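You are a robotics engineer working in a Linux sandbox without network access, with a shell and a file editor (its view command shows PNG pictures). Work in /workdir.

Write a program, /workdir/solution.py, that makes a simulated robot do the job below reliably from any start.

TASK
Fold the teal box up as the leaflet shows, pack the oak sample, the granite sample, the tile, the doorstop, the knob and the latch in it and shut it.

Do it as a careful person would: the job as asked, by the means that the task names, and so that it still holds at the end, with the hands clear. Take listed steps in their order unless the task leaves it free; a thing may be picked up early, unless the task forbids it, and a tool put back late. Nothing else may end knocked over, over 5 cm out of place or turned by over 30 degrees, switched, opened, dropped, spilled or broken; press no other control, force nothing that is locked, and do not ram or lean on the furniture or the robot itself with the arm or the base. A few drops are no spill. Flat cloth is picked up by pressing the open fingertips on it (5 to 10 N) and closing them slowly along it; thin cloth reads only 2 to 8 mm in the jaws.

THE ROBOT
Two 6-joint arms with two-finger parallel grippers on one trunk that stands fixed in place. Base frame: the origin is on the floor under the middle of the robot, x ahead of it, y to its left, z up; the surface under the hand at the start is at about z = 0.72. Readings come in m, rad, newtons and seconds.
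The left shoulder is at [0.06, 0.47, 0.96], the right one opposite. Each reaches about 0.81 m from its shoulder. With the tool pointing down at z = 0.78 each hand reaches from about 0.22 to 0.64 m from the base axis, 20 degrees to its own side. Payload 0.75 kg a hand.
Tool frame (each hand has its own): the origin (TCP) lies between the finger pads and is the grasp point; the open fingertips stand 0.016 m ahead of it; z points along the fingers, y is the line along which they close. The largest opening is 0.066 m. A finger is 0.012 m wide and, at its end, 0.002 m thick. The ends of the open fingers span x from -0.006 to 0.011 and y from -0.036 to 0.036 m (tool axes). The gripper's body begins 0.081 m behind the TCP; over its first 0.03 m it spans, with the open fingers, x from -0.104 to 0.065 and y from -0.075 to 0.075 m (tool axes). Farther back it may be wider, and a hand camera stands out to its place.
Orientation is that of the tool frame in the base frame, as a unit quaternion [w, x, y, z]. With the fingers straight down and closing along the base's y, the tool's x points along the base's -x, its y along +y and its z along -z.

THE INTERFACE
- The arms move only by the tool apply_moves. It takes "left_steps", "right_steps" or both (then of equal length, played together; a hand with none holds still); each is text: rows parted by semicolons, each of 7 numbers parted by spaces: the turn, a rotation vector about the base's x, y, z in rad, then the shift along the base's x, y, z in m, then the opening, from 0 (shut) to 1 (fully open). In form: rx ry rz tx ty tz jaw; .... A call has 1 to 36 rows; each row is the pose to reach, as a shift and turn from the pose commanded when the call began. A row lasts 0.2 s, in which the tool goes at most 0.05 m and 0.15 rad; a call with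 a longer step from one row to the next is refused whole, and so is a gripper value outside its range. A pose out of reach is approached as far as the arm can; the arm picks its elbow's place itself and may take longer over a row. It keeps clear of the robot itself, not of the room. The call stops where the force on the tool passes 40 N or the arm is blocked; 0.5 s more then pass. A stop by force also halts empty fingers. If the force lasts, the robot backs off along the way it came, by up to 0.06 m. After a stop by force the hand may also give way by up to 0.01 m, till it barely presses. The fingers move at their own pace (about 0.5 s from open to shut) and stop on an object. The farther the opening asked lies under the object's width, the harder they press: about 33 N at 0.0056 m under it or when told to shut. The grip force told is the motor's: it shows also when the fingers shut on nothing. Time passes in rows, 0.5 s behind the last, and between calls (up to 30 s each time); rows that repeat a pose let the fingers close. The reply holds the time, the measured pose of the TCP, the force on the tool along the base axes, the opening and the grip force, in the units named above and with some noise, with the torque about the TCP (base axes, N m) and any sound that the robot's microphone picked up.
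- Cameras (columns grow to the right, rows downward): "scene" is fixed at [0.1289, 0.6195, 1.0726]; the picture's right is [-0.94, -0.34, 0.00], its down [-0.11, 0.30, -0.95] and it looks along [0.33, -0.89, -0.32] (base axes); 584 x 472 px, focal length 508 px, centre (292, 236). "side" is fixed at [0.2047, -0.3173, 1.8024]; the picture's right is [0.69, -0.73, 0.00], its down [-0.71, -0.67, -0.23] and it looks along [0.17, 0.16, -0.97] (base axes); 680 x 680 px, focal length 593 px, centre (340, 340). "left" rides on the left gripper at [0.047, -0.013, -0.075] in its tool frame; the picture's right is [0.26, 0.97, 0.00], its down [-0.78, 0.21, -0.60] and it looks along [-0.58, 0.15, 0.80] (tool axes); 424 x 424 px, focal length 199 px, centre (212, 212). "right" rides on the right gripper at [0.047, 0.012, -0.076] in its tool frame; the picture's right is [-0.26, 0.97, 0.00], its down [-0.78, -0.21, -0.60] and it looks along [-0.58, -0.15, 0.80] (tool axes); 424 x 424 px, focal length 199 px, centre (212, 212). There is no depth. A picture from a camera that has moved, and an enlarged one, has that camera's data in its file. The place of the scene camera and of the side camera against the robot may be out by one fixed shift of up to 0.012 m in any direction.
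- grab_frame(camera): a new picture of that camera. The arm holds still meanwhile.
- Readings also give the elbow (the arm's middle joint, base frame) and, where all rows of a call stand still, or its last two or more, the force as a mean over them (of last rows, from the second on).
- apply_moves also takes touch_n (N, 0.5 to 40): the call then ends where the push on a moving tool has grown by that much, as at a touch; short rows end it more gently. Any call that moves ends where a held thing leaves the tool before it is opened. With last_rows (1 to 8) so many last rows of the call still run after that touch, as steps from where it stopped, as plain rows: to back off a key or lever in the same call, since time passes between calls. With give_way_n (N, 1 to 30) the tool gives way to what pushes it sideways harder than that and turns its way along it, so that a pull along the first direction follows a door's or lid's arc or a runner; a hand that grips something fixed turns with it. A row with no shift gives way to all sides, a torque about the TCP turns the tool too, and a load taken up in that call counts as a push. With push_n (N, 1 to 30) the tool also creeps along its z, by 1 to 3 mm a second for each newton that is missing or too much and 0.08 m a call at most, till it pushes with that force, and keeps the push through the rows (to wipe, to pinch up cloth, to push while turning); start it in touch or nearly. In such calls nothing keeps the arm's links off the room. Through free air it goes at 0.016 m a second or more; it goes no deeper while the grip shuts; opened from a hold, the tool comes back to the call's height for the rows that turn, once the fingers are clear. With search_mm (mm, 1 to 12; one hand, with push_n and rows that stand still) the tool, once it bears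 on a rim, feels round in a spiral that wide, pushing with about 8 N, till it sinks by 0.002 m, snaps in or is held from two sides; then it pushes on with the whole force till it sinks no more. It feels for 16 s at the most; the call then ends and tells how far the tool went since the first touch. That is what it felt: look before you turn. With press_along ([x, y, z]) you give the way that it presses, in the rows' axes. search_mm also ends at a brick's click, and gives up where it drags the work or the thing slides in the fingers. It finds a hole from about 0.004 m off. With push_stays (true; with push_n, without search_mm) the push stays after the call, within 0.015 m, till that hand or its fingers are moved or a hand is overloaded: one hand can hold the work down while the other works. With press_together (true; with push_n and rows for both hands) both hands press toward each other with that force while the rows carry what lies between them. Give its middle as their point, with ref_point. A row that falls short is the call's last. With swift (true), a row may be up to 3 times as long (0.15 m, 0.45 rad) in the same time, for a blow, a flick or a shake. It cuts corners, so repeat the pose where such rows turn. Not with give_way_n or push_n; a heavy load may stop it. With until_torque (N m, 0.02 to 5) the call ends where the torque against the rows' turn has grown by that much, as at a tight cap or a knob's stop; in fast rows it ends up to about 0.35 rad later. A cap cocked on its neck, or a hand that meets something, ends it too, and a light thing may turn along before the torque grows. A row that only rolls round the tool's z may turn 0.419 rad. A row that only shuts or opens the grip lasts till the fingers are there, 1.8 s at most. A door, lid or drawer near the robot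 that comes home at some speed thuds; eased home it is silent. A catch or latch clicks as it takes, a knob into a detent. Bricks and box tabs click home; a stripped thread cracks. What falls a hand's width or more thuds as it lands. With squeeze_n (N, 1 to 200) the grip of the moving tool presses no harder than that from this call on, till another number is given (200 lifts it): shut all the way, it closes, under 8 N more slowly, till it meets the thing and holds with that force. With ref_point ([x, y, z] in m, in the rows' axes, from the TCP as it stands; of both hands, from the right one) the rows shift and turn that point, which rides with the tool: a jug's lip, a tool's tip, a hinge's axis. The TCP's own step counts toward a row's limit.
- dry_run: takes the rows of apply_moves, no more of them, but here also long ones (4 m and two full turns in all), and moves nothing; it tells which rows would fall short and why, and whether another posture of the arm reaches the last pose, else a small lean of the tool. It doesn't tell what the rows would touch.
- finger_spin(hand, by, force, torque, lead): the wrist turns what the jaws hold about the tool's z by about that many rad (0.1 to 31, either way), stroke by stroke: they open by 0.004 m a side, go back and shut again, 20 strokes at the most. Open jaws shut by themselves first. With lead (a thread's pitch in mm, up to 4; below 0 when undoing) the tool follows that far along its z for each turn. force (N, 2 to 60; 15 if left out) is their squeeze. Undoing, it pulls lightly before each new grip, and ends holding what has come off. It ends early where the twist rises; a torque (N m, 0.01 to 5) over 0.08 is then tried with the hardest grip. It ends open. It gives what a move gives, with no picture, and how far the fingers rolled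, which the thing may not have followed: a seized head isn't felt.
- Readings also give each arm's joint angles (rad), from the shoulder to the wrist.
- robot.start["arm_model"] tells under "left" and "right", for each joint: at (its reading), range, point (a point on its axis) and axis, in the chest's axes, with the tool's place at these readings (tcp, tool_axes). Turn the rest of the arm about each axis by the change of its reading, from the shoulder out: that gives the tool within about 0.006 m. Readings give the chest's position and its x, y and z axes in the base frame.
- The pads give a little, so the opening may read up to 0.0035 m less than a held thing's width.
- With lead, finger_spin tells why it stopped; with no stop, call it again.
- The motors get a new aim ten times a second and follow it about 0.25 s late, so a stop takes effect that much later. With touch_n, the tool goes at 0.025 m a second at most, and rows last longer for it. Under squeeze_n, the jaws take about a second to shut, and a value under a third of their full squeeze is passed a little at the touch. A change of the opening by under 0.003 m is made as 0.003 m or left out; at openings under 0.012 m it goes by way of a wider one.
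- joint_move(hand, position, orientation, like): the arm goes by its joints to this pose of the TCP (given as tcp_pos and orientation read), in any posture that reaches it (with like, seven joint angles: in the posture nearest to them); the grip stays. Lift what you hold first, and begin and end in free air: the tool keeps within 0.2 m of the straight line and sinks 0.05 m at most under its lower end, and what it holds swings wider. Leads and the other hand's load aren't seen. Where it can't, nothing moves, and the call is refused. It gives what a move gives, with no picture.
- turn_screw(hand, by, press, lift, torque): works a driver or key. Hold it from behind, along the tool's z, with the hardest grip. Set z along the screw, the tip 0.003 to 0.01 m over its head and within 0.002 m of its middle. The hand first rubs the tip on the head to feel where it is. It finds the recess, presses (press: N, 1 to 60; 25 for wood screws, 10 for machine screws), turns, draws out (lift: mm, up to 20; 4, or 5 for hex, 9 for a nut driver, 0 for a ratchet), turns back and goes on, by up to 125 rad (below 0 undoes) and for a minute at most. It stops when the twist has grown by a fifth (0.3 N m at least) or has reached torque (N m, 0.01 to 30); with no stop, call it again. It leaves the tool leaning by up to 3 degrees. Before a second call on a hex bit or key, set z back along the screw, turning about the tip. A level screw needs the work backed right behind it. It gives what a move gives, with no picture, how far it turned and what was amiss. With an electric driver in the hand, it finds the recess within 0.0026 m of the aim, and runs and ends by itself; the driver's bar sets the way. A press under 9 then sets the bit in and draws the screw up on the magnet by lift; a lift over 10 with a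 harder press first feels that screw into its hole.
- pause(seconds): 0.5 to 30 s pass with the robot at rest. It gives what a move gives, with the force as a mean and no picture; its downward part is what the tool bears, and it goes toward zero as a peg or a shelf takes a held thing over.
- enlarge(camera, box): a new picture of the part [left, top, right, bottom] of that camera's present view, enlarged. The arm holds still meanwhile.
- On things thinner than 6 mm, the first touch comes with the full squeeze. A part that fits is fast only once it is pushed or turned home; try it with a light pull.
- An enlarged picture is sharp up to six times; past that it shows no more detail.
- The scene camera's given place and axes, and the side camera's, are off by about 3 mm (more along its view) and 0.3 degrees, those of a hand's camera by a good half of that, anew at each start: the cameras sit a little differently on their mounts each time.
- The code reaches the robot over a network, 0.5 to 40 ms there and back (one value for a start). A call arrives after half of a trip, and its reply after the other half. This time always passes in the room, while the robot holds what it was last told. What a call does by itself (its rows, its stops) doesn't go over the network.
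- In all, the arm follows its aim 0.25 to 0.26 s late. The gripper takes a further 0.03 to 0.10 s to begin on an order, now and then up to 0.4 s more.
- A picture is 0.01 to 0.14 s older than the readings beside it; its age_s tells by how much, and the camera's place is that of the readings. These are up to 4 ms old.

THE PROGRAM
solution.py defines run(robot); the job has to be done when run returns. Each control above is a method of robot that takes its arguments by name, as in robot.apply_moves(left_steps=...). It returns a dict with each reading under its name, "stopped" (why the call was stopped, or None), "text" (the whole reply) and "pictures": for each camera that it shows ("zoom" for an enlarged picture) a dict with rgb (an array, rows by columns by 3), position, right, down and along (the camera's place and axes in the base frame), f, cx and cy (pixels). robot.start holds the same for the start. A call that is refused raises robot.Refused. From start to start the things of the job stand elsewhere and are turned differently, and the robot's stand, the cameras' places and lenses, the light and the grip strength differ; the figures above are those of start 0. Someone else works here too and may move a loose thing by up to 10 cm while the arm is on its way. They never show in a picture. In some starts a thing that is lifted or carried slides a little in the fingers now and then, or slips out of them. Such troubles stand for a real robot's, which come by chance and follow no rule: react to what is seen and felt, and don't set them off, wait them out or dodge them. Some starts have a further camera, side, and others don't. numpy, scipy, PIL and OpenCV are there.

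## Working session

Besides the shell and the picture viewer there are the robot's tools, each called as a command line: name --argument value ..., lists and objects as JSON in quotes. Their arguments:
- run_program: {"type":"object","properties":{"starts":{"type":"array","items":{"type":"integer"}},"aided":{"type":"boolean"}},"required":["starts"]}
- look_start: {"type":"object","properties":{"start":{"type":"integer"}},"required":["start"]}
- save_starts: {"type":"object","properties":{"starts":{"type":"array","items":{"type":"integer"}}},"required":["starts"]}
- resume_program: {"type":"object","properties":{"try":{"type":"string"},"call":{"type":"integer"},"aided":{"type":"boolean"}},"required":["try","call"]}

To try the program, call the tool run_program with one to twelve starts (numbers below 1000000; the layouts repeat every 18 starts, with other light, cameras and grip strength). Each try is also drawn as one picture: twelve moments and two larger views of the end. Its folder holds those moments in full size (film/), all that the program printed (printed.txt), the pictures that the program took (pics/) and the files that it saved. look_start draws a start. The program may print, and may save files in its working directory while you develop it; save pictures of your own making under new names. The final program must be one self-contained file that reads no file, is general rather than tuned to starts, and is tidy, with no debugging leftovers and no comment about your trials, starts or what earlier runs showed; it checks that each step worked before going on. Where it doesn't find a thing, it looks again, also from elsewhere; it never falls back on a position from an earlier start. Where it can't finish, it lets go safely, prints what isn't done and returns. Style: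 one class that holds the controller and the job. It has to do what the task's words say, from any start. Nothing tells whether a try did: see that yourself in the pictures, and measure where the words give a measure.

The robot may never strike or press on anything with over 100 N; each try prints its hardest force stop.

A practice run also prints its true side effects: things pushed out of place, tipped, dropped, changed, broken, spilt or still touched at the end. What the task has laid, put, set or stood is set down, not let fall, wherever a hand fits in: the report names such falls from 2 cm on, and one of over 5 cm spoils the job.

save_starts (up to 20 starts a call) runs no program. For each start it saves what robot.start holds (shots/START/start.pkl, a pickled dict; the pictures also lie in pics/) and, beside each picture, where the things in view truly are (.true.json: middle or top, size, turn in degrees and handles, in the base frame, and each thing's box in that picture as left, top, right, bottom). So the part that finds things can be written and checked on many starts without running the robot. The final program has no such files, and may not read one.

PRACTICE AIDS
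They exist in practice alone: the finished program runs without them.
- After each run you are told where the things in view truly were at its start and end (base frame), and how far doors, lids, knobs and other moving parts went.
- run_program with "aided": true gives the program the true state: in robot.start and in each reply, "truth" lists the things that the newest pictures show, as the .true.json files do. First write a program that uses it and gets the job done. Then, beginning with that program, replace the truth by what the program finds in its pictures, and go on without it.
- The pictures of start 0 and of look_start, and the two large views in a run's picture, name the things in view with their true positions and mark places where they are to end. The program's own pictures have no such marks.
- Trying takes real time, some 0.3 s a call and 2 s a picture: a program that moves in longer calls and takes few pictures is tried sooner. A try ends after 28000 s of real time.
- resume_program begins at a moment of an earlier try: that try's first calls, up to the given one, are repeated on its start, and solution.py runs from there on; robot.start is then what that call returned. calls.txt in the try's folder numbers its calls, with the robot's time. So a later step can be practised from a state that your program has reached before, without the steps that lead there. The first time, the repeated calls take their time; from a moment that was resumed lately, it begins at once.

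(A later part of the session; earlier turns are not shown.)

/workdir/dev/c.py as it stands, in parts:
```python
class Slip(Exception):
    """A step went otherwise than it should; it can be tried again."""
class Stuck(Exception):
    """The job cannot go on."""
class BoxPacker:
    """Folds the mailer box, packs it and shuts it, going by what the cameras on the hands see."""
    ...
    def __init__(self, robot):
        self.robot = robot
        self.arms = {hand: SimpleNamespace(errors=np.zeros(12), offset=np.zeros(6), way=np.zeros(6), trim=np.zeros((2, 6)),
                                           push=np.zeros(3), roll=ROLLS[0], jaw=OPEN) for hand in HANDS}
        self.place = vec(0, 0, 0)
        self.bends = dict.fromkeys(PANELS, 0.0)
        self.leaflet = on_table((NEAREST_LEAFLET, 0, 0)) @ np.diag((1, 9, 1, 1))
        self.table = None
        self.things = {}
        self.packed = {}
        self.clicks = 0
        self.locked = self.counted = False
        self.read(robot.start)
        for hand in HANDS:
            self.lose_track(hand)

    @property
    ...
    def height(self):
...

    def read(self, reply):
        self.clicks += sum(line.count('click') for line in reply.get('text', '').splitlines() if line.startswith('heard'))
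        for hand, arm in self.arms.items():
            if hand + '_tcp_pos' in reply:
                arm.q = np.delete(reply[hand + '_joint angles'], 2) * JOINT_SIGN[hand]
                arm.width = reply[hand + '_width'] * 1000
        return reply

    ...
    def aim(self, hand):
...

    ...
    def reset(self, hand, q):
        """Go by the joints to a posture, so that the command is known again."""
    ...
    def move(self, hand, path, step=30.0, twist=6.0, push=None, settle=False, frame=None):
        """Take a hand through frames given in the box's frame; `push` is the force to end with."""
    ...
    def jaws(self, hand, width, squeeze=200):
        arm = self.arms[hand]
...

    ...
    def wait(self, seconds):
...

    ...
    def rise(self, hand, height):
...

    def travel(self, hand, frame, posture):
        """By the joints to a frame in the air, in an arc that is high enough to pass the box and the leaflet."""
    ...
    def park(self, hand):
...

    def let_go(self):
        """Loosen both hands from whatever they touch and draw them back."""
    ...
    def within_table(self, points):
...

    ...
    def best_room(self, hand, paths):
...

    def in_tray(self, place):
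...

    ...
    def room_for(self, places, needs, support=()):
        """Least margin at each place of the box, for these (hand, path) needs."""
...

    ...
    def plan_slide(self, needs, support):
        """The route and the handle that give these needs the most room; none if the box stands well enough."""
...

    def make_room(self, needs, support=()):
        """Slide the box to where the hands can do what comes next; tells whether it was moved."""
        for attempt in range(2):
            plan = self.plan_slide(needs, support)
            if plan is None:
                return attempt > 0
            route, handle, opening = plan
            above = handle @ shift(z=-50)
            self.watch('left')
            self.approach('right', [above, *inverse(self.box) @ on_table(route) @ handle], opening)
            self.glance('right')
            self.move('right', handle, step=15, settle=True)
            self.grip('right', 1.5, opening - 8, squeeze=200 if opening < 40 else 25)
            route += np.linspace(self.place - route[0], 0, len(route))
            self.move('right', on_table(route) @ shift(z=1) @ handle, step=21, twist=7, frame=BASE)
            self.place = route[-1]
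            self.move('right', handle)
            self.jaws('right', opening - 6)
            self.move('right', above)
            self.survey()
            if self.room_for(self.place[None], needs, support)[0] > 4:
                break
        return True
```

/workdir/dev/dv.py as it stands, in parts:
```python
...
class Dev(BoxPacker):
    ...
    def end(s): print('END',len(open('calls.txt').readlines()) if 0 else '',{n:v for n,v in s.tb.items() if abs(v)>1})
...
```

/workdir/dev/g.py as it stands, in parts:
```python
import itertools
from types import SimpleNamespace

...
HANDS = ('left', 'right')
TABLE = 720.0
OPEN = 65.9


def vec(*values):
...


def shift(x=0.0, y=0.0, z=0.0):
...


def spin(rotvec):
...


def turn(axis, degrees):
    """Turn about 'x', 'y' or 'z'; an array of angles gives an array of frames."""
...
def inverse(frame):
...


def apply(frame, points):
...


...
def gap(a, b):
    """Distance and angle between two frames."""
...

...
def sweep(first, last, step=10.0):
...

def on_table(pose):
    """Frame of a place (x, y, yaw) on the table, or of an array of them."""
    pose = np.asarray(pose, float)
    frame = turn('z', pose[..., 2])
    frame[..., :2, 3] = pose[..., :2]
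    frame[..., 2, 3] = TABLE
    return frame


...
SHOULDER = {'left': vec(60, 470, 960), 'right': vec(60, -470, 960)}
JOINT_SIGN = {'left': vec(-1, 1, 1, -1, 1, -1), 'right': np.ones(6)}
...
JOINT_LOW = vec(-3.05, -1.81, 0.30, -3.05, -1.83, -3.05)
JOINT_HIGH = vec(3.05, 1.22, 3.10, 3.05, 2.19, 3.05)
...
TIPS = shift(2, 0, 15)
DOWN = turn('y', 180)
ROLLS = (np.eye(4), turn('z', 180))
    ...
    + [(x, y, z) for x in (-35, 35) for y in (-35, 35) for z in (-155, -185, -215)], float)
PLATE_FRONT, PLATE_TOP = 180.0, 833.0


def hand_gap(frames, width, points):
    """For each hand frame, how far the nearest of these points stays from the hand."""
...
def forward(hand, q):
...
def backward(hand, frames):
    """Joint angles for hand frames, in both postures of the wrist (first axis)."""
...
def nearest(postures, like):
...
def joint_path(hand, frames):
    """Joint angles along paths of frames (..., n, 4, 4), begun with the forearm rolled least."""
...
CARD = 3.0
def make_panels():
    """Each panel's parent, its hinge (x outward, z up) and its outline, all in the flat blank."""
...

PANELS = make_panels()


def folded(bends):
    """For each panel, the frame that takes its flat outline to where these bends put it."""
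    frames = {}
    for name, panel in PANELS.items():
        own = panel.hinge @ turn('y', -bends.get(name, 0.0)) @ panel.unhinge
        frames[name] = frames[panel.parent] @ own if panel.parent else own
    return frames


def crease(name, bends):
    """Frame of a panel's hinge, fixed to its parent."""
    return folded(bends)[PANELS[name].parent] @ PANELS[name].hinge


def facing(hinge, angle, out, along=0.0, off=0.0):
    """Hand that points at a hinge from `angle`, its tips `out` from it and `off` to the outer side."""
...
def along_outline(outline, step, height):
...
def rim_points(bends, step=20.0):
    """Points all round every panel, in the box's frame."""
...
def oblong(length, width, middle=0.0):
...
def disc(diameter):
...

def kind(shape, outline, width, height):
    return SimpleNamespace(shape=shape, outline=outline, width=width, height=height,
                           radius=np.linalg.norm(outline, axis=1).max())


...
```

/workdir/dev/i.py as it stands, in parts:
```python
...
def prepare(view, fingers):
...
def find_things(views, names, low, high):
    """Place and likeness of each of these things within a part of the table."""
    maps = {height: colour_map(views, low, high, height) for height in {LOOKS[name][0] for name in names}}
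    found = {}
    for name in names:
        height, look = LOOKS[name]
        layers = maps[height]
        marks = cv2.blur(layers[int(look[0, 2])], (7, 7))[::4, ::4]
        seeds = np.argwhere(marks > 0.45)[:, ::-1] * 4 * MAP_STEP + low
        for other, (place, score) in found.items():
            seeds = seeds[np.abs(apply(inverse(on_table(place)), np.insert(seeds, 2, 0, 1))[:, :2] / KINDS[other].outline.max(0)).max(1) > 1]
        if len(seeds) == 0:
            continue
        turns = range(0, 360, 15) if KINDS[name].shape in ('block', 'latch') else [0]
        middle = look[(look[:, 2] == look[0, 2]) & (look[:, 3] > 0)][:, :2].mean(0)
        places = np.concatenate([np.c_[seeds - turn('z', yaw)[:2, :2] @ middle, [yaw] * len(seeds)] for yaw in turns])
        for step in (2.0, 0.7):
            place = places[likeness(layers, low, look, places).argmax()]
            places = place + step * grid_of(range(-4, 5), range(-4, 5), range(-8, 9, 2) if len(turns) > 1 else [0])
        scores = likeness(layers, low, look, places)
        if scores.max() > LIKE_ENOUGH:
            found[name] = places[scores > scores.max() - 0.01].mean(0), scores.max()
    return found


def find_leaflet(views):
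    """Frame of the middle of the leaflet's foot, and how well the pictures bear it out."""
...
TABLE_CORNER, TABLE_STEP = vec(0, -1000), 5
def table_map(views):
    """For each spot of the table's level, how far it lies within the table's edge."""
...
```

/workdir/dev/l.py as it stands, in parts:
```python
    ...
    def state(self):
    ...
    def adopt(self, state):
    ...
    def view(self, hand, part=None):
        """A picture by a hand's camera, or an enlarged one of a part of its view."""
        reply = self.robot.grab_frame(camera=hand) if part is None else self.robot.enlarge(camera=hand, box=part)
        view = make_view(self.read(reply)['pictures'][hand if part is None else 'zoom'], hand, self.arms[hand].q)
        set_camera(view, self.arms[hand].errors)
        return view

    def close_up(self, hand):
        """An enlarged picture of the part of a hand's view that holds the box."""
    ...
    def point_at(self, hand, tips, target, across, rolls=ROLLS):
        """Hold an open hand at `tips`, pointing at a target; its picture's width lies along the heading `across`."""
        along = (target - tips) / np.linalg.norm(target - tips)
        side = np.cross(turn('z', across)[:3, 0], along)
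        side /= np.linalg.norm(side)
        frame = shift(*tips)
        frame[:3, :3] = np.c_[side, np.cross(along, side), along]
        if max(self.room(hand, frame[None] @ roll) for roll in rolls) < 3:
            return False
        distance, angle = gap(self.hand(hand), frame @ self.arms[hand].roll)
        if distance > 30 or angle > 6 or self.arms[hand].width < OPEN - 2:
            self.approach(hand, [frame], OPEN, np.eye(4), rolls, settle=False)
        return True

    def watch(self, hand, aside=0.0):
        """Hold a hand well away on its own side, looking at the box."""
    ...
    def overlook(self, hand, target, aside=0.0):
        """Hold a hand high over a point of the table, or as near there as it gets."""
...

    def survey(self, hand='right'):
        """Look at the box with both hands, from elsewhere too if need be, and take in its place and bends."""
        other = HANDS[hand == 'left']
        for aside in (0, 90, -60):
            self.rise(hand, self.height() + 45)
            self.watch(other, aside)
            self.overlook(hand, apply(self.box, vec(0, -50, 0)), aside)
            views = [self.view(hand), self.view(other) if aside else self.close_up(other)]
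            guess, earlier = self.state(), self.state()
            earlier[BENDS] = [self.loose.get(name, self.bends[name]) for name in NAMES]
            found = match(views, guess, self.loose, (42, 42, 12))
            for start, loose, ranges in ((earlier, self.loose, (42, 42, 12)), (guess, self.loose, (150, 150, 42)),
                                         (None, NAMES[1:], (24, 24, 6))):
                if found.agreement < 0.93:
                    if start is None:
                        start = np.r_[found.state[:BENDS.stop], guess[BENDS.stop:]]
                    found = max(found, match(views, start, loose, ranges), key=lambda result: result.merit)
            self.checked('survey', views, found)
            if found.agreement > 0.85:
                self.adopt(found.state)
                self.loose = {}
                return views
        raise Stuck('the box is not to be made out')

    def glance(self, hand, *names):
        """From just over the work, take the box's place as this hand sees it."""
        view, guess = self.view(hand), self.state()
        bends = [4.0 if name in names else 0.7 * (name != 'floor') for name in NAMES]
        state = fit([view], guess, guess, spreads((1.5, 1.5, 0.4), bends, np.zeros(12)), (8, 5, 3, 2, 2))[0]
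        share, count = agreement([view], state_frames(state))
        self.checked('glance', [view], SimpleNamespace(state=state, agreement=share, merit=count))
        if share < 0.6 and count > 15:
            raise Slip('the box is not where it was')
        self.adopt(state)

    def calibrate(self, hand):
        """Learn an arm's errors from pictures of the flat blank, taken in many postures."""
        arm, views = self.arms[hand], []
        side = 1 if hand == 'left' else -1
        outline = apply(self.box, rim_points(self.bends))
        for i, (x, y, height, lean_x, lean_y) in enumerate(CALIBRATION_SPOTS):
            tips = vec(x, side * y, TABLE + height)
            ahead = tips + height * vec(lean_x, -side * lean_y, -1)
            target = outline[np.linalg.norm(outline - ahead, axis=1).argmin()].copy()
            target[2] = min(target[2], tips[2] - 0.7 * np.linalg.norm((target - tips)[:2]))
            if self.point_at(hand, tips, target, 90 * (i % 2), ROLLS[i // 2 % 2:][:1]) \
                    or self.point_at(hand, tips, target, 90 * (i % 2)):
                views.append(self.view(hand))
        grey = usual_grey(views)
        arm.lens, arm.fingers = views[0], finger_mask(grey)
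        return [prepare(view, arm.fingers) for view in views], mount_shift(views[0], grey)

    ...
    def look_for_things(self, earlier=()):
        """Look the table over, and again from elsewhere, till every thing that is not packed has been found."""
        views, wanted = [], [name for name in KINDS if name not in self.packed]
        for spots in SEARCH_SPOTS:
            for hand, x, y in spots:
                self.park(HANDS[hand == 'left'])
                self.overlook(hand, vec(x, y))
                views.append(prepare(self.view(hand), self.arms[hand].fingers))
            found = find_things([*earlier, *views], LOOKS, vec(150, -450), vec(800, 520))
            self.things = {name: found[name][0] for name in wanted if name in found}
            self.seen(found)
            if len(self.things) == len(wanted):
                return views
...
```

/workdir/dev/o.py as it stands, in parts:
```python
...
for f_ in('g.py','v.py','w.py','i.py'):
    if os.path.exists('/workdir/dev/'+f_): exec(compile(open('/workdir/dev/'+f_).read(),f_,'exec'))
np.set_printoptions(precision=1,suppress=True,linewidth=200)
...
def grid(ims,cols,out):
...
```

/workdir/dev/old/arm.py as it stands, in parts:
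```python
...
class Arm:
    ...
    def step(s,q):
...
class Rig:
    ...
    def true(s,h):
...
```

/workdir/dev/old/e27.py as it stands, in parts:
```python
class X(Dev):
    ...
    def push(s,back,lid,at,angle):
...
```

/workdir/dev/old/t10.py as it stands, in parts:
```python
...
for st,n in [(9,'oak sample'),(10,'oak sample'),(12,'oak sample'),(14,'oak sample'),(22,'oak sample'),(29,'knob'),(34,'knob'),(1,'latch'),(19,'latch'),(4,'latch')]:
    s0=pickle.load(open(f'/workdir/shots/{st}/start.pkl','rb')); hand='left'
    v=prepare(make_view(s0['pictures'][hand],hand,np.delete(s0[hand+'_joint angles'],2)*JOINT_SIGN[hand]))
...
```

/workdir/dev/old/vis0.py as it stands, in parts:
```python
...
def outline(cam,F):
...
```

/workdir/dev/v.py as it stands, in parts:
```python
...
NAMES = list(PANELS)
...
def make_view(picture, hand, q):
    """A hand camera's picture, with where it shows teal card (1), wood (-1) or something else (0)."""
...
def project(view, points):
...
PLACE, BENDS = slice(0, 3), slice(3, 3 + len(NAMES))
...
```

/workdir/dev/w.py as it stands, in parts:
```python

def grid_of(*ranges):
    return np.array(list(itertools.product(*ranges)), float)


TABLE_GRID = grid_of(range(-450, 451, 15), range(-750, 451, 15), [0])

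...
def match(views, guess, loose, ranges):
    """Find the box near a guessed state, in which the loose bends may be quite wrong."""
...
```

```bash
cd /workdir/dev
cat > j.py <<'EOF'

    # ------------------------------------------------------------ folding
    def take_hold(self, path, opening, *names):
        """Come to the first frame of a path, look, and go on to the second; `path` gives the frames afresh."""
        self.approach('right', path(), opening)
        self.glance('right', *names)
        self.move('right', path()[:2], step=15, settle=True)
        return path()

    def hold_down(self, hand, path):
        self.approach(hand, path, 0)
        self.move(hand, shift(z=8) @ path[-1], settle=True)
        self.move(hand, path[-1], push=15)

    @staticmethod
    def ear_pinch(ear, angle, width, height=0.0):
        """The inner fingertip stands just behind an ear's hinge, the outer one beyond the ear's end."""
        inward = -5 * np.sign(PANELS[ear].hinge[0, 1] * PANELS[ear].hinge[0, 3])
        return facing(PANELS[ear].hinge @ shift(-3.2, inward, CARD / 2 + height), angle, 0, off=width / 2)

    def pinch_path(self, ear):
        return [self.ear_pinch(ear, 87.6, 63, 45)] + [self.ear_pinch(ear, angle, 60) for angle in sweep(88, 138)]

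    def handiest_ear(self, ears):
        def room(ear):
            corners = apply(self.box, np.insert(PANELS[ear].outline, 2, 0, 1))
            return min(self.best_room('right', self.box @ self.pinch_path(ear)), self.within_table(corners).min() + 10, 30)
        return max(ears, key=room)

    def tip_ear(self, ear):
        """Tip a flat ear up by its end edge, so that it can be taken hold of."""
        arm = self.arms['right']
        self.make_room([('right', self.pinch_path(ear))], (ear,))
        self.approach('right', self.pinch_path(ear), OPEN)
        for level in (87.0, 85.5, 88.0, 84.0):
            self.glance('right')
            self.move('right', self.ear_pinch(ear, level, 64, 5), settle=True)
            self.move('right', self.ear_pinch(ear, level, 64), push=8)
            if self.jaws('right', 0, squeeze=7) > 52:
                self.move('right', self.ear_pinch(ear, 93, arm.width), twist=0.5, push=16)
            for angle in (102, 120, 138):
                if arm.width > 45:
                    self.move('right', self.ear_pinch(ear, angle, arm.width), twist=2.4)
            if arm.width > 45:
                break
            self.move('right', shift(z=10) @ self.aim('right') @ arm.roll, push=0, frame=BASE)
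            self.jaws('right', OPEN)
            self.move('right', self.pinch_path(ear)[0])
        else:
            raise Slip('the ear slid out from between the fingers')
        width = arm.width
        self.jaws('right', OPEN)
        self.move('right', self.ear_pinch(ear, 110, (width + OPEN) / 2))
        self.move('right', self.ear_pinch(ear, 110, OPEN, 45), push=0)

    @staticmethod
    def ear_edges(ear, angle, height=0.0):
        """The fingers lie against the long edges of a tipped ear, whose side wall stands at `angle`."""
        hinge = PANELS[PANELS[ear].parent].hinge
        along = 126 * np.sign(hinge[1, 1] * PANELS[ear].hinge[1, 3])
        return facing(hinge @ turn('y', -angle) @ shift(25.4, along, 4.5 + height), 90, 0)

    def wall_path(self, side, first=65):
        hinge = PANELS[side].hinge
        return [facing(hinge, first, 74, off=22)] + [facing(hinge, angle, 24) for angle in sweep(first, 140)]

    def raise_side(self, ear):
        """Hold a tipped ear by its edges and turn its side wall up a little."""
        side = PANELS[ear].parent
        path = [self.ear_edges(ear, 0, 45)] + [self.ear_edges(ear, angle) for angle in sweep(0, 55)]
        self.make_room([('right', path), ('right', self.wall_path(side))])
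        self.take_hold(lambda: path, 62)
        self.grip('right', 36, 48, squeeze=25)
        self.move('right', path[2:])
        self.move('right', [self.ear_edges(ear, angle) for angle in sweep(45, 25)])
        self.jaws('right', 56)
        self.move('right', self.ear_edges(ear, 25, 60))

    def take_flap(self, name, angle, length, out, path):
        """Shut the jaws on a flap's faces; the hand may point more steeply than the flap lies. Gives the grip's radius."""
        hinge, slant = PANELS[name].hinge, np.radians(angle - self.bends[name])
        outer, inner = length * np.sin(slant) + CARD / 2, out * np.tan(slant) - CARD / 2
        off = (outer + inner) / 2 - 1
        self.take_hold(lambda: [facing(hinge, angle, length + 25, off=off), facing(hinge, angle, out, off=off), *path],
                       max(outer - inner + 9, 22), name)
        self.grip('right', 1.5, 16)
        radius = out / np.cos(slant) + 3 * np.sin(slant)
        self.move('right', facing(hinge, angle, radius), step=6)
        return radius

    def stand_side(self, side):
        """Bend a side wall far past upright and hold it there, so that it springs back to about upright."""
        hinge, first = PANELS[side].hinge, max(65, self.bends[side])
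        self.make_room([('right', self.wall_path(side, first))])
        radius = self.take_flap(side, first, 49, 18 if self.bends[side] < 45 else 24, self.wall_path(side, first)[1:])
        self.move('right', [facing(hinge, angle, radius) for angle in sweep(first, 140)])
        self.wait(20)
        self.move('right', [facing(hinge, angle, radius) for angle in sweep(140, 82)])
        self.jaws('right', 22)
        self.move('right', facing(hinge, 82, 74))

    def ear_grip(self, ear, angle, out=42.0, depth=14.0):
        """The hand comes down along the hinge of an upright ear and has it between the fingers."""
        hinge = crease(ear, self.bends)
        up = np.sign(hinge[2, 1])
        return hinge @ turn('y', -angle) @ shift(out, up * (21.7 - depth), 0) @ turn('x', 90 * up)

    def ear_path(self, ear):
        rest = self.bends[ear]
        return [self.ear_grip(ear, rest, depth=-35)] + [self.ear_grip(ear, angle) for angle in sweep(rest, 158)]

    def turn_ears(self, *ears):
        """Turn the ears of one side wall in, while the left hand holds the front flap down."""
        tips = shift(-55 if ears[0][-1] == '+' else 55, 183, CARD) @ turn('x', -35) @ DOWN @ turn('z', 90)
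        hold = [shift(z=40) @ tips, tips]
        self.make_room([('left', hold)] + [('right', self.ear_path(ear)) for ear in ears], ('front', 'inner'))
        self.hold_down('left', hold)
        for ear in ears:
            path = self.take_hold(lambda: self.ear_path(ear), 24, ear, PANELS[ear].parent)
            self.grip('right', 1.5, 9)
            self.move('right', path[2:], twist=8)
            self.wait(15)
            self.move('right', [self.ear_grip(ear, angle) for angle in sweep(158, 90)], twist=8)
            self.jaws('right', 16)
            self.move('right', self.ear_grip(ear, 90, depth=-30))
            self.bends[ear] = 89.0
        self.move('left', hold[0], push=0)

    @staticmethod
    def tipping(wall, grip, top):
        """A path that comes to a grip on the tray and tips the tray over a wall's hinge."""
        hinge = PANELS[wall].hinge
        return [grip @ shift(z=-55)] + [hinge @ turn('y', angle) @ inverse(hinge) @ grip for angle in sweep(0, top)]

    def tip_tray(self, path, newtons, seconds, opening):
        """The table bends the flat wall that the tray is tipped over, which then stands off it."""
        self.move('right', path[2:], push=newtons)
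        self.wait(seconds)
        self.move('right', path[:0:-1], push=0)
        self.jaws('right', opening)
        self.move('right', path[0])

    def start_front(self):
        def path():
            return self.tipping('front', self.ear_grip('front ear-', self.bends['front ear-'], 32, 28), 50)
        self.make_room([('right', path())], ('front',))
        frames = self.take_hold(path, 22, 'front ear-', 'side-')
        self.grip('right', 1.5, 9)
        self.tip_tray(frames, 10, 10, 16)

    def raise_front(self):
        """Take the whole front flap deep between the fingers and bring the front wall upright."""
        hinge = PANELS['front'].hinge
        path = [facing(hinge, angle, 42) for angle in sweep(45, 110)]
        self.make_room([('right', [facing(hinge, 45, 120, off=24)] + path)])
        radius = self.take_flap('front', 45, 94, 40, path)
        self.move('right', [facing(hinge, angle, radius) for angle in sweep(45, 110)])
        self.wait(15)
        self.move('right', [facing(hinge, angle, radius) for angle in sweep(110, 58)])
        self.jaws('right', 30)
        self.move('right', facing(hinge, 58, 125))

    @staticmethod
    def inner_grip(front, curl, out=24.0):
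        return facing(crease('inner', {'front': front, 'rim': curl / 2}), curl / 2, out)

    def curl_path(self):
        front, curl = self.bends['front'], self.bends['rim'] + self.bends['inner']
        return [self.inner_grip(front, curl, 80), self.inner_grip(front - 2, curl)] \
            + [self.inner_grip(front - 4, angle) for angle in sweep(curl, 145 - front)]

    def curl_inner(self):
        """Bend the two creases of the wall's top, while the front wall is kept low."""
        self.make_room([('right', self.curl_path())])
        path = self.take_hold(self.curl_path, 26, 'front', 'rim')
        front = self.bends['front']
        self.grip('right', 1.5, 9)
        self.move('right', path[2:], push=15)
        self.wait(15)
        self.move('right', [self.inner_grip(front, angle) for angle in sweep(141 - front, 50)], push=0)
        self.jaws('right', 24)
        self.move('right', self.inner_grip(front, 50, 75))

    @staticmethod
    def roll_path(aside):
        return [facing(shift(0, y, z) @ turn('y', -aside) @ turn('z', 90), 90 - lean, 0, off=-max(width, 9) / 2)
                for y, z, lean, width, _ in ROLLING]

    def roll_in(self):
        """The right hand holds the floor down; the left one stands the front wall up and rolls its top over the ears."""
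        tips = shift(0, -15, CARD) @ turn('x', 28) @ DOWN
        hold = [shift(z=60) @ tips, tips]
        needs = self.roomiest([[('left', self.roll_path(aside)), ('right', hold)] for aside in (0, 15, 30)])
        path = needs[0][1]
        self.make_room(needs)
        self.hold_down('right', hold)
        self.approach('left', path, 50)
        self.glance('left', 'front', 'rim')
        for frame, (*_, width, push) in zip(path[1:], ROLLING[1:]):
            self.arms['left'].jaw = max(width, 12)
            self.move('left', frame, step=10, twist=4, push=push)
        self.jaws('left', 0)
        self.jaws('left', 30)
        self.move('left', shift(z=70) @ path[-1], push=0)
        self.move('right', hold[0], push=0)

    @staticmethod
    def front_grip(along=0.0):
        return facing(shift(0, 98.1, CARD / 2) @ turn('z', 90), 90, 26, along)

    def lock_front(self):
        """Squeeze the two layers of the front wall together, till its tabs have clicked."""
        for along in (0, -53, 53):
            path = [self.front_grip(along) @ shift(z=-55), self.front_grip(along)]
            self.make_room([('right', path)])
            self.take_hold(lambda: path, 40)
            width = self.jaws('right', 0)
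            self.jaws('right', 30)
            self.move('right', path[0])
            self.locked = self.clicks >= 2 or along > 0 and 5 < width < 9
            if self.locked:
                return
        raise Slip('the tabs did not click')

    def start_back(self):
        path = self.tipping('back', self.front_grip(), 75)
        self.make_room([('right', path)], ('back',))
        self.take_hold(lambda: path, 30)
        self.grip('right', 5, 11)
        self.tip_tray(path, 5, 5, 30)
EOF
cat > p.py <<'EOF'

    # ------------------------------------------------------------ packing
    def thing_places(self):
        """Places of all the things, packed or not, in the base frame."""
        return {**self.things, **{name: self.from_box(spot) for name, spot in self.packed.items()}}

    def from_box(self, spots):
        spots = np.asarray(spots, float)
        return np.concatenate([apply(self.box, spots * (1, 1, 0))[..., :2], spots[..., 2:] + self.place[2]], -1)

    def obstacles(self, but):
        """Points along the edges of the box and round the tops of the other things."""
        points = [apply(self.box, rim_points(self.bends, 6))]
        for name, place in self.thing_places().items():
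            if name != but:
                kind = KINDS[name]
                points += [apply(on_table(place), along_outline(kind.outline * size, 6, kind.height)) for size in (1, 0.4)]
        return np.concatenate(points)

    def usable(self, hand, grips, width, points):
        """Margins of grips that are come to from above."""
        rooms = self.room(hand, np.stack([shift(z=HOVER) @ grips, grips], 1))
        for i in np.flatnonzero(rooms > 0):
            rooms[i] = min(rooms[i], 2 * hand_gap(grips[i], width, points) + 6)
        return rooms

    def plan_move(self, name, goals, costs=0.0):
        """The best hand and grip to take a thing to one of these places, where it has to lie free."""
        kind, points = KINDS[name], self.obstacles(name)
        local = np.abs(apply(inverse(on_table(goals)), points)[..., :2])
        apart = np.linalg.norm(local, axis=-1) - kind.radius if kind.round else (local - kind.outline.max(0)).max(-1)
        free = apart.min(1) > 3
        goals, costs = goals[free], (costs - np.minimum(apart.min(1), 12))[free]
        best, plan = -np.inf, None
        for hand, roll, (about, width, skews) in itertools.product(HANDS, ROLLS, kind.grips) if len(goals) else ():
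            grips = [shift(kind.hold, 0, 11.5) @ turn('z', about) @ turn('y', lean) @ DOWN @ shift(z=6) @ roll for lean in LEANS]
            starts = on_table(self.things[name] + np.outer(skews, (0, 0, 1)))
            takes = np.array([self.usable(hand, starts @ grip, min(width + 20, OPEN), points) for grip in grips])
            takes = np.where(takes > 4, np.minimum(takes, 16), -np.inf) - LEANS[:, None] / 6 \
                - (not kind.round) * np.abs(skews) / 2 - 14 * (about % 180 > 0)
            if takes.max() + 16 - costs.min() <= best:
                continue
            puts = np.array([self.usable(hand, on_table(goals) @ shift(z=CARD) @ grip, width + 6, points) for grip in grips])
            puts = np.where(puts > 4, np.minimum(puts, 16), -np.inf) - costs
            tilts = np.abs(LEANS[:, None] - LEANS)
            scores = takes.max(1)[:, None] + puts.max(1) - np.where(tilts > 20, np.inf, tilts / 2)
            if scores.max() > best:
                best, (i, j) = scores.max(), np.unravel_index(scores.argmax(), scores.shape)
                plan = SimpleNamespace(name=name, hand=hand, width=width, skew=skews[takes[i].argmax()], take=grips[i],
                                       put=grips[j], goal=goals[puts[j].argmax()], score=best)
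        return plan

    def plan_packing(self, name):
        """A move to one of the thing's own slots, or to any free spot of the tray once those are blocked."""
        yaws = range(0, 360, 30) if KINDS[name].round else (90, -90)
        plan = self.plan_move(name, self.from_box([(x, y, yaw) for x, y in KINDS[name].slots for yaw in yaws]))
        if plan is None and self.counted:
            spots = grid_of(range(-66, 67, 12), range(-66, 67, 12), (0, 90, 180, -90))
            plan = self.plan_move(name, self.from_box(spots))
        return plan

    def plan_fetch(self, name):
        """A move to a free spot of the table, from where the left hand can take the thing upright."""
        spots = grid_of(range(280, 521, 40), range(80, 361, 40), range(0, 360, 45))
        spots = spots[self.within_table(spots) > 50]
        far = np.linalg.norm(spots[:, :2] - SHOULDER['left'][:2], axis=1)
        return self.plan_move(name, spots[far < 520], far[far < 520] / 50)

    def move_thing(self, plan):
        """Look at a thing from just over it, take it, and set it down at the plan's goal."""
        name, hand, arm = plan.name, plan.hand, self.arms[plan.hand]
        self.park(HANDS[hand == 'left'])
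        up, planned = shift(z=HOVER), self.things[name]
        take = on_table(planned + (0, 0, plan.skew)) @ plan.take
        self.approach(hand, [up @ take, take], OPEN, BASE, ROLLS[:1])
        place = self.spot(hand, name)
        if np.abs((place - planned) * (1, 1, 0.7)).max() > 12:
            raise Slip('the %s lies elsewhere now' % name)
        take = on_table(place + (0, 0, plan.skew)) @ plan.take
        arm.jaw = min(plan.width + 22 + abs(plan.skew), OPEN)
        self.move(hand, shift(z=30) @ take, settle=True, frame=BASE)
        self.move(hand, take, step=15, settle=True, frame=BASE)
        self.grip(hand, plan.width - 5, plan.width + 3, squeeze=25)
        try:
            self.move(hand, up @ take, frame=BASE)
            packing = self.in_tray(plan.goal)
            spot = vec(*apply(inverse(self.box), vec(*plan.goal[:2], TABLE))[:2], plan.goal[2] - self.place[2])
            put = on_table(plan.goal) @ shift(z=CARD * packing) @ plan.put
            self.travel(hand, up @ put, joint_path(hand, put[None])[0])
            if packing:
                self.glance(hand)
                put = on_table(self.from_box(spot)) @ shift(z=CARD) @ plan.put
            self.move(hand, shift(z=25) @ put, step=15, settle=True, frame=BASE)
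            self.move(hand, put, step=8, push=3, frame=BASE)
            if arm.width < plan.width - 6:
                raise Slip('the %s has slipped out' % name)
        except Slip:
            if arm.width > plan.width - 6:
                self.put_back(hand, take)
            raise
        self.jaws(hand, arm.width + 9)
        if packing:
            self.packed[name] = spot
            del self.things[name]
        else:
            self.things[name] = plan.goal
        self.move(hand, up @ put, step=20, push=0, frame=BASE)

    def put_back(self, hand, take):
        self.rise(hand, HOVER + 10)
        self.travel(hand, shift(z=HOVER) @ take, joint_path(hand, take[None])[0])
        self.move(hand, take, step=12, push=3, frame=BASE)

    def pack(self):
        """Pack one thing; where none can be, bring the tray or a thing to where it can."""
        def best(planner):
            return max(filter(None, map(planner, self.things)), key=lambda plan: plan.score, default=None)

        slots = [facing(shift(x, y, CARD) @ turn('z', 90), 70, 8) @ turn('z', 90) for x in (-48, 48) for y in (-54, 50)]
        plan = best(self.plan_packing)
        if plan is None or plan.score < 25:
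            self.make_room([('left', [shift(z=HOVER) @ slot, slot]) for slot in slots])
            plan = best(self.plan_packing) or best(self.plan_fetch)
        if plan is None:
            self.counted = True
            plan = best(self.plan_packing)
        if plan is None:
            raise Slip('no hand can take the ' + ' or the '.join(self.things))
        self.move_thing(plan)
EOF
cat > s.py <<'EOF'

    # ------------------------------------------------------------ shutting
    def bend_flap(self, name, path, back):
        """Bend a flap of the lid far over, hold it there, and let it come back along a second path."""
        self.make_room([('right', path())])
        frames = self.take_hold(path, 34, 'back', 'lid', name)
        self.grip('right', 1.5, 9)
        self.move('right', frames[2:], twist=7)
        self.wait(25)
        self.move('right', back, twist=7)
        self.jaws('right', 26)
        self.move('right', back[-1] @ shift(z=-45))

    @staticmethod
    def wing_grip(wing, back, angle, lid=-2.0):
        """The hand comes along a wing's hinge from the lid's end."""
        hinge = crease(wing, {'back': back, 'lid': lid})
        way = -np.sign(PANELS[wing].hinge[1, 1])
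        return facing(hinge, angle, 26, way * 56) @ turn('y', -way * 85)

    def wing_path(self, wing):
        rest = self.bends[wing]
        first = self.wing_grip(wing, self.bends['back'], rest, self.bends['lid'])
        first[:3, :3] = self.wing_grip(wing, 28, rest)[:3, :3]
        return [first @ shift(z=-50), first] + [self.wing_grip(wing, 35, angle) for angle in sweep(rest, 166)]

    def bend_wing(self, wing):
        back = [self.wing_grip(wing, 35, angle) for angle in sweep(150, 95)] + [self.wing_grip(wing, 22, 95)]
        self.make_room([('right', path) for path in (*map(self.wing_path, WINGS), self.tuck_path())])
        self.bend_flap(wing, lambda: self.wing_path(wing), back)

    def tuck_path(self):
        rest = max(self.bends['tuck'], 15)
        first, hinge = facing(crease('tuck', self.bends), rest, 20), crease('tuck', {'back': 24})
        return [first @ shift(z=-50), first] + [facing(hinge, angle, 20) for angle in sweep(rest, 126)]

    def bend_tuck(self):
        self.bend_flap('tuck', self.tuck_path, [facing(crease('tuck', {'back': 24}), angle, 20) for angle in sweep(120, 75)])

    @staticmethod
    def on_lid(back, lid, out, angle, off, width=0.0):
        """The hand points from `angle`, with a fingertip `off` the lid's outer face and `out` from its hinge."""
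        tip = crease('lid', {'back': back}) @ turn('y', -lid) @ shift(out, 0, -CARD / 2 - off)
        return facing(shift(0, tip[1, 3], tip[2, 3]) @ turn('z', -90), angle, 0, off=-width / 2)

    def fork_path(self):
        lid = min(self.bends['lid'], 70) if self.bends['lid'] > 40 else 66
        return [self.on_lid(90, max(lid + more, least), out, max(lid + more, least) + lean, off, FORK)
                for more, least, out, lean, off in FORKING]

    def swing_lid(self):
        """Push the back wall up and the lid over, till its wings have slid down inside the side walls."""
        path = [self.on_lid(*key, 2) for key in SWINGING]
        self.make_room([('right', path), ('right', self.fork_path())])
        self.approach('right', path, 0)
        self.glance('right', 'back', 'lid')
        self.move('right', path[1:], step=15, twist=5)
        self.move('right', self.on_lid(90, 66, 165, 66, 50))

    def tuck_in(self):
        """One finger draws the tuck flap in behind the front wall, while the other presses the lid shut."""
        self.approach('right', self.fork_path(), FORK)
        self.glance('right', 'lid', 'tuck')
        path = self.fork_path()
        self.move('right', path[:2], step=10, twist=4)
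        self.move('right', path[2:], step=10, twist=4)
        self.move('right', path[-1], push=6)
        self.wait(10)
        self.move('right', shift(z=80) @ path[-1], push=0)

    # ------------------------------------------------------------ the job
    def next_step(self):
        """What is to be done next, with what, and the bends that it should leave; none once the box is shut."""
        bends = self.bends
        if bends['back'] > 70 and bends['lid'] > 40:
            return None if bends['lid'] > 87 else (self.tuck_in, (), {'lid': 92, 'tuck': 87})
        flat = [ear for ear in EARS if bends[PANELS[ear].parent] < 70]
        if flat:
            ear = max(flat, key=lambda name: bends[name] + bends[PANELS[name].parent])
            side = PANELS[ear].parent
            if bends[side] > 12:
                return self.stand_side, (side,), {side: 82, ear: bends[ear]}
            if bends[ear] > TIPPED:
                return self.raise_side, (ear,), {side: 24, ear: bends[ear]}
            ear = self.handiest_ear(flat)
            return self.tip_ear, (ear,), {ear: 23}
        if bends['front'] < 75 or bends['rim'] + bends['inner'] < 150:
            return self.front_step()
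        if not self.locked:
            return self.lock_front, (), LOCKED
        if bends['back'] < 9:
            return self.start_back, (), {'back': 15, 'lid': -2}
        if self.things:
            return self.pack, (), None
        for wing in WINGS:
            if bends[wing] < 79:
                return self.bend_wing, (wing,), {wing: 85, 'back': 21, 'lid': -3, 'tuck': min(bends['tuck'], 74) - 5}
        if bends['tuck'] < 55:
            return self.bend_tuck, (), {'tuck': 74, 'back': 21, 'lid': -3}
        return self.swing_lid, (), {'back': 90, 'lid': 66, 'tuck': 62, 'wing+': 87, 'wing-': 87}

    def front_step(self):
        bends = self.bends
        if bends['rim'] + bends['inner'] > 35 and bends['front'] > 20:
            return self.roll_in, (), LOCKED
        if bends['front'] > 33:
            return self.curl_inner, (), {'front': 38, 'rim': 55, 'inner': 0}
        if bends['front'] > 14:
            return self.raise_front, (), {'front': 44, 'rim': 0, 'front ear+': 88, 'front ear-': 88}
        for mark in '-+':
            ears = tuple(ear for ear in EARS if ear[-1] == mark and bends[ear] < 75)
            if ears:
                return self.turn_ears, ears, {'side' + mark: 82, **dict.fromkeys(ears, 89)}
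        return self.start_front, (), {'front': 25, 'front ear-': 88, 'side-': 82}

    def perform(self, action, arguments, bends):
        """Do one step and look at what came of it."""
        try:
            action(*arguments)
        except (Slip, self.robot.Refused) as trouble:
            print('%s did not work: %s' % (action.__name__.replace('_', ' '), trouble))
            self.let_go()
            self.survey(bends)
            self.look_for_things()
        else:
            if bends or not self.things:
                self.survey(bends)

    def work(self):
        tries = collections.Counter()
        try:
            self.get_ready()
            while step := self.next_step():
                task = step[0].__name__.replace('_', ' '), step[1], len(self.packed)
                tries[task] += 1
                if tries[task] > 4:
                    raise Stuck('%s keeps failing' % task[0])
                try:
                    self.perform(*step)
                except (Slip, self.robot.Refused) as trouble:
                    print('looking did not work:', trouble)
                    self.let_go()
            print('The box is folded, packed and shut.')
        except (Stuck, Slip, self.robot.Refused) as trouble:
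            left = [name for name in KINDS if name not in self.packed]
            print('Not done (%s): the box is %s; not packed: %s.' % (
                trouble, 'not shut' if self.locked else 'neither folded up nor shut', ', '.join(left) or 'nothing'))
            self.let_go()
        for hand in HANDS:
            with contextlib.suppress(Slip, self.robot.Refused):
                self.park(hand)
EOF
cat > r.py <<'EOF'


def run(robot):
    BoxPacker(robot).work()
EOF
python3 - <<'EOF'
import re
g=open('g.py').read()
g=g.replace("import itertools\n","import collections\nimport contextlib\nimport itertools\n")
g=g.replace("OPEN = 65.9\n","OPEN = 65.9\nBASE = np.eye(4)\n")
g=g.replace('''def on_table(pose):''','''def grid_of(*ranges):
    return np.array(list(itertools.product(*ranges)), float)


def on_table(pose):''')
g=g.replace("PLATE_FRONT, PLATE_TOP = 180.0, 833.0\n","PLATE_FRONT, PLATE_TOP = 180.0, 833.0\nNEAREST_LEAFLET = 540.0  # the hands keep short of this till the leaflet has been seen\n")
g=g.replace('''PANELS = make_panels()
''','''PANELS = make_panels()
EARS = ('front ear-', 'back ear-', 'front ear+', 'back ear+')
WINGS = ('wing+', 'wing-')
TIPPED = 15.0  # an ear that stands this far off the table can be held by its edges
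LOCKED = {'front': 89.5, 'rim': 81, 'inner': 98, 'side+': 89, 'side-': 89}
# Rolling the front wall in: the outer fingertip's y and z, the hand's lean, its opening and its push.
ROLLING = ((190, 35, 55, 50, 0), (125, 33, 55, 50, 0), (105.5, 39.3, 55, 50, (0, -3, 0)), (105.5, 39.3, 35, 48, (0, -2, -2)),
           (105.5, 39.3, 15, 48, 4), (105, 28, 10, 46, 5), (105, 20, 8, 40, 5), (104, 14, 5, 30, 5), (103, 14, 3, 16, 5),
           (103, 14, 0, 9, 5))
# Swinging the lid over: the bends of the back wall and the lid, where the fingertip pushes, and from which angle.
SWINGING = ((8, 0, 215, 50), (8, 0, 165, 50), (25, 0, 165, 50), (50, 0, 165, 55), (70, 0, 165, 60), (90, 0, 165, 65),
            (90, 20, 165, 65), (90, 35, 165, 65), (90, 50, 165, 65), (90, 60, 165, 65), (90, 66, 165, 66))
# Tucking in: the lid's bend (beyond its rest, and at least), the fingertip's place on it, the lean, and the gap.
FORK = 45.0
FORKING = ((0, 0, 182, 35, 40), (1, 0, 182, 35, 1), (3, 0, 149, 35, 1), (0, 75, 149, 35, 1), (0, 81, 149, 35, 1),
           (0, 82, 152, 20, 1), (0, 86, 160, 0, 1), (0, 90, 165, -5, 1))
''')
i=g.index("def kind(shape")
g=g[:i]+'''def kind(outline, height, width, slots, hold=0.0, ends=()):
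    """A thing's grips are its turn in the hand, its width there, and how far askew the jaws may come to it."""
    round_ = len(outline) > 4
    grips = [(0, width, np.arange(0, 360, 20))] if round_ \\
        else [(about, width, vec(0, -14, 14, -26, 26)) for about in (0, 180)] + [(about, 60, vec(0)) for about in ends]
    return SimpleNamespace(outline=outline, height=height, slots=slots, hold=hold, round=round_, grips=grips,
                           radius=np.linalg.norm(outline, axis=1).max())


BLOCK = kind(oblong(60, 42), 18, 42, ((-50, 50), (-50, -54), (50, 50)), ends=(90, 270))
KINDS = {'oak sample': BLOCK, 'granite sample': BLOCK, 'tile': BLOCK, 'doorstop': kind(disc(44), 22, 44, ((52, -62),)),
         'knob': kind(disc(32), 22, 32, ((52, -10),)), 'latch': kind(oblong(69, 44), 20, 20, ((0, -2),), hold=-6.0)}
LEANS = vec(0, 10, 20, 30, 40, 50)
HOVER = 70.0
'''
open('g.py','w').write(g)
w=open('w.py').read()
w=w.replace('''def grid_of(*ranges):
    return np.array(list(itertools.product(*ranges)), float)


''','')
open('w.py','w').write(w)
i=open('i.py').read()
i=i.replace("range(0, 360, 15) if KINDS[name].shape in ('block', 'latch') else [0]","[0] if KINDS[name].round else range(0, 360, 15)")
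open('i.py','w').write(i)
c=open('c.py').read()
c=c.replace('''    def make_room(self, needs''','''    def roomiest(self, options):
        """The first of these lists of needs that the box can be given enough room for, or else the best."""
        def room(needs):
            plan = self.plan_slide(needs, ())
            return self.room_for(plan[0][-1:] if plan else self.place[None], needs)[0]
        rooms = []
        for needs in options:
            rooms.append(room(needs))
            if rooms[-1] > 10:
                break
        return options[np.argmax(rooms)]

    def make_room(self, needs''')
open('c.py','w').write(c)
l=open('l.py').read()
l=l.replace("self.approach(hand, [frame], OPEN, np.eye(4), rolls, settle=False)","self.approach(hand, [frame], OPEN, BASE, rolls)")
l=l.replace("max(self.room(hand, frame[None] @ roll) for roll in rolls) < 3","max(self.room(hand, frame[None] @ roll) for roll in rolls) < 3")
l=l.replace("view = make_view(self.read(reply)['pictures']","view = make_view(self.read(reply)['pictures']")
a=l.index("    def survey"); b=l.index("    def glance")
l=l[:a]+'''    def survey(self, expected=None):
        """Look at the box with both hands, from elsewhere too if need be; the bends named may have changed so."""
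        loose, earlier = expected or {}, self.state()
        self.bends.update(loose)
        guess = self.state()
        for aside in (0, 90, -60):
            for hand in HANDS:
                self.rise(hand, self.height() + 45)
            self.watch('left', aside)
            self.overlook('right', apply(self.box, vec(0, -50, 0)), aside)
            views = [self.view('right'), self.view('left') if aside else self.close_up('left')]
            found = match(views, guess, loose, (42, 42, 12))
            for start, names, ranges in ((earlier, loose, (42, 42, 12)), (guess, loose, (150, 150, 42)),
                                         (None, NAMES[1:], (24, 24, 6))):
                if found.agreement < 0.93:
                    start = np.r_[found.state[:BENDS.stop], guess[BENDS.stop:]] if start is None else start
                    found = max(found, match(views, start, names, ranges), key=lambda result: result.merit)
            if found.agreement > 0.85:
                return self.adopt(found.state)
        raise Stuck('the box is not to be made out')

'''+l[b:]
l=l.replace("        self.checked('glance', [view], SimpleNamespace(state=state, agreement=share, merit=count))\n","")
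l=re.sub(r"            self.note\('calibrated.*\n","",l)
l=l.replace("            self.seen(found)\n","")
l=l.replace('''        for hand in HANDS:
            self.reset(hand, shift(z=15) @ self.hand(hand))
''','')
l=l.replace('''    def calibrate(self''','''    def spot(self, hand, name):
        """Find a thing again in one hand's view; its turn is given nearest to the one known."""
        known, view = self.things[name], prepare(self.view(hand), self.arms[hand].fingers)
        found = find_things([view], [name], known[:2] - 62, known[:2] + 62)
        if name not in found:
            raise Slip('the %s is not where it was' % name)
        place = found[name][0]
        if KINDS[name] is BLOCK:
            place[2] = known[2] + (place[2] - known[2] + 90) % 180 - 90
        else:
            place[2] = known[2] + (not KINDS[name].round) * ((place[2] - known[2] + 180) % 360 - 180)
        self.things[name] = place
        return place

    def calibrate(self''')
open('l.py','w').write(l)
EOF
cat > fake.py <<'EOF'
"""kinematic stand-in with perfect sight: checks the planning on all layouts"""
import sys,pickle,numpy as np,time,json,glob
exec(compile(''.join(open('/workdir/dev/'+f).read() for f in 'g.py v.py w.py i.py c.py l.py j.py p.py s.py'.split()),'all','exec'))
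np.set_printoptions(precision=0,suppress=True,linewidth=200)
LAY=pickle.load(open('/workdir/dev/layouts.pkl','rb'))
class Fake:
    Refused=ZeroDivisionError
    def __init__(s,st):
        s.start=pickle.load(open(f'/workdir/shots/{st}/start.pkl','rb')); s.r=dict(s.start); s.n=0; s.rows=0; s.limit=set()
        s.T={h:forward(h,np.delete(s.r[h+'_joint angles'],2)*JOINT_SIGN[h])@inverse(TIPS) for h in HANDS}; s.r['stopped']=None; s.r['text']=''
    def set(s,h,T):
        q=nearest(backward(h,T@TIPS),np.delete(s.r[h+'_joint angles'],2)*JOINT_SIGN[h]); s.r[h+'_joint angles']=np.insert(q*JOINT_SIGN[h],2,0); s.T[h]=T
        for j in np.flatnonzero((q<JOINT_LOW)|(q>JOINT_HIGH)): s.limit.add(h[0]+str(j+1))
    def apply_moves(s,**k):
        s.n+=1
        for h in HANDS:
            if h+'_steps' in k:
                T0=s.T[h]
                for row in k[h+'_steps'].split(';'):
                    s.rows+=1; v=np.array(row.split(),float); T=spin(v[:3])@T0; T[:3,3]=T0[:3,3]+v[3:6]*1e3; s.set(h,T); s.r[h+'_width']=max(v[6]*.0659,.058)
        return dict(s.r)
    def joint_move(s,hand,position,orientation,like):
        T=np.eye(4); T[:3,:3]=Rotation.from_quat(np.roll(orientation,-1)).as_matrix(); T[:3,3]=np.array(position)*1e3; s.r[hand+'_joint angles']=like; s.set(hand,T); return dict(s.r)
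    def pause(s,**k): return dict(s.r)
class Dry(BoxPacker):
    def get_ready(s):
        L=LAY[s.st%18]; s.place=L['place'].copy(); s.things={n:p.copy() for n,p in L['things'].items()}; s.leaflet=on_table(L['leaflet']); s.table=L['table']; s.clicks=2; s.log=[]
        for h in HANDS: s.park(h)
    def survey(s,expected=None):
        s.bends.update(expected or {}); s.watch('left'); s.overlook('right',apply(s.box,vec(0,-50,0)))
    def glance(s,*a): pass
    def settle(s,h): pass
    def grip(s,*a,**k): pass
    def lead(s,h,q): return 0
    def spot(s,h,n): return s.things[n]
    def look_for_things(s): pass
    def approach(s,hand,path,width,frame=None,rolls=ROLLS):
        r=max(s.room(hand,(s.box if frame is None else frame)@np.array(path)@x) for x in rolls)
        if frame is None: s.least=min(s.least,r)
        super().approach(hand,path,width,frame,rolls)
    def move_thing(s,p):
        s.log.append('%s:%s%s%s l%d/%d k%d'%(p.name[:3],p.hand[0],'' if s.in_tray(p.goal) else ' FETCH',' LONG'*(p.width==60),np.degrees(np.arccos(-p.take[2,2])).round(),np.degrees(np.arccos(-p.put[2,2])).round(),p.skew*(not KINDS[p.name].round))); super().move_thing(p)
    def perform(s,a,args,b):
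        s.least=99; p=s.place.copy(); s.robot.limit=set()
        try: a(*args)
        except Slip as e: print(s.st,s.log,'FAIL',a.__name__,args,e,'room',round(s.least),s.place); raise SystemExit
        s.survey(b)
        if a.__name__!='pack' or np.any(p!=s.place): s.log.append(a.__name__[:4]+a.__name__.split('_')[-1][:1].upper()*('_' in a.__name__)+(''.join(x[0]+x[-1] for x in args[:1]))+(str(s.place).replace('.','').replace('  ',' ') if np.any(p!=s.place) else '')+('!%d'%s.least if s.least<8 else '')+(str(s.robot.limit) if s.robot.limit else ''))
for st in map(int,sys.argv[1:]):
    t=time.time(); f=Fake(st); d=Dry(f); d.st=st; d.least=99
    try: d.work(); print(st,' '.join(d.log),'| calls',f.n,'rows',f.rows,'%.0fs'%(time.time()-t))
    except SystemExit: pass
EOF
ls ../shots/0 ../shots/0/pics; python3 -c "
import json,glob
for f in glob.glob('/workdir/shots/17/pics/*side*.true.json'):
    for t in json.load(open(f)) if isinstance(json.load(open(f)),list) else json.load(open(f)).values(): print(str(t)[:200])
" | head -30
```

```text
../shots/0:
pics
start.pkl

../shots/0/pics:
000_left.json
000_left.png
000_left.true.json
000_right.json
000_right.png
000_right.true.json
000_scene.json
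000_scene.png
000_scene.true.json
000_side.json
000_side.png
000_side.true.json
0.0
[{'name': 'teal box', 'centre': [0.519, -0.284, 0.721], 'size': [0.193, 0.203, 0.003], 'yaw': 178.0, 'tilt': 0, 'foot_top_z': [0.72, 0.723], 'box': [331, 295, 472, 429]}, {'name': 'oak sample', 'centr
```

```bash
cd /workdir/dev
cat > lay.py <<'EOF'
exec(open('o.py').read())
LAY={}; ims=[]
for st in range(18):
    S=pickle.load(open(f'/workdir/shots/{st}/start.pkl','rb')); tt={}
    for f in glob.glob(f'/workdir/shots/{st}/pics/*.true.json'):
        for v in json.load(open(f)).values():
            if isinstance(v,list):
                for t in v: tt[t['name']]=t
    pl=lambda t,k=0: vec(t['centre'][0]*1e3,t['centre'][1]*1e3,t.get('yaw',0) if not k else t['yaw']%360-180)
    v=make_view(S['pictures']['side'],'left',np.zeros(6)); v=prepare(v,np.zeros(v.teal.shape,bool))
    lf,sc=find_leaflet([v]); tab=table_map([v])
    LAY[st]=dict(place=pl(tt['teal box'],1),things={n:pl(tt[n]) for n in KINDS},leaflet=lf,table=tab)
    print(st,lf,round(sc,2),[n for n in tt if n not in KINDS and 'teal' not in n and "box's" not in n][:3])
    im=np.clip(v.image,0,255).astype('u1').copy()
    for p in project(v,apply(on_table(lf),np.array([[0,y,0] for y in range(-215,216,20)],float))): cv2.circle(im,tuple(p.astype(int)),3,(255,0,0),-1)
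    c=np.argwhere(np.abs(tab)<6)[:,::-1]*5+TABLE_CORNER
    for p in project(v,np.insert(c,2,720,1)): cv2.circle(im,tuple(np.clip(p,-9,999).astype(int)),2,(0,0,255),-1)
    ims.append(cv2.resize(im,(300,300),interpolation=cv2.INTER_AREA))
pickle.dump(LAY,open('layouts.pkl','wb')); grid(ims,6,'/tmp/a.png')
EOF
python3 lay.py
```

```text
0 [ 647.  -226.6  -10. ] 1.28 []
1 [ 651.5 -286.2    0.8] 1.05 []
2 [ 555.  -375.     0.8] 1.16 []
3 [655.   0.   0.] 1.25 []
4 [ 535.  -350.    -3.4] 1.13 ['sample box leaflet']
5 [ 635.  -164.6  -14. ] 1.35 []
6 [676.5 -73.4  -5.4] 1.37 []
7 [ 641.5 -355.6   -5.2] 1.29 []
8 [ 613.5 -283.   -10. ] 1.3 []
9 [ 660. -400.    2.] 1.17 []
10 [ 622.  -207.4  -10.8] 1.27 []
11 [ 621.5 -322.6   -4. ] 1.34 []
12 [ 623.5 -252.4   -6.6] 1.18 []
13 [595.  -92.    0.6] 1.34 []
14 [ 666.5 -122.6   -7.2] 1.27 []
15 [ 610.  -400.     6.6] 1.2 []
16 [ 632.  -300.    -7.2] 1.29 []
17 [ 676.5 -340.2    1.2] 1.12 []
```

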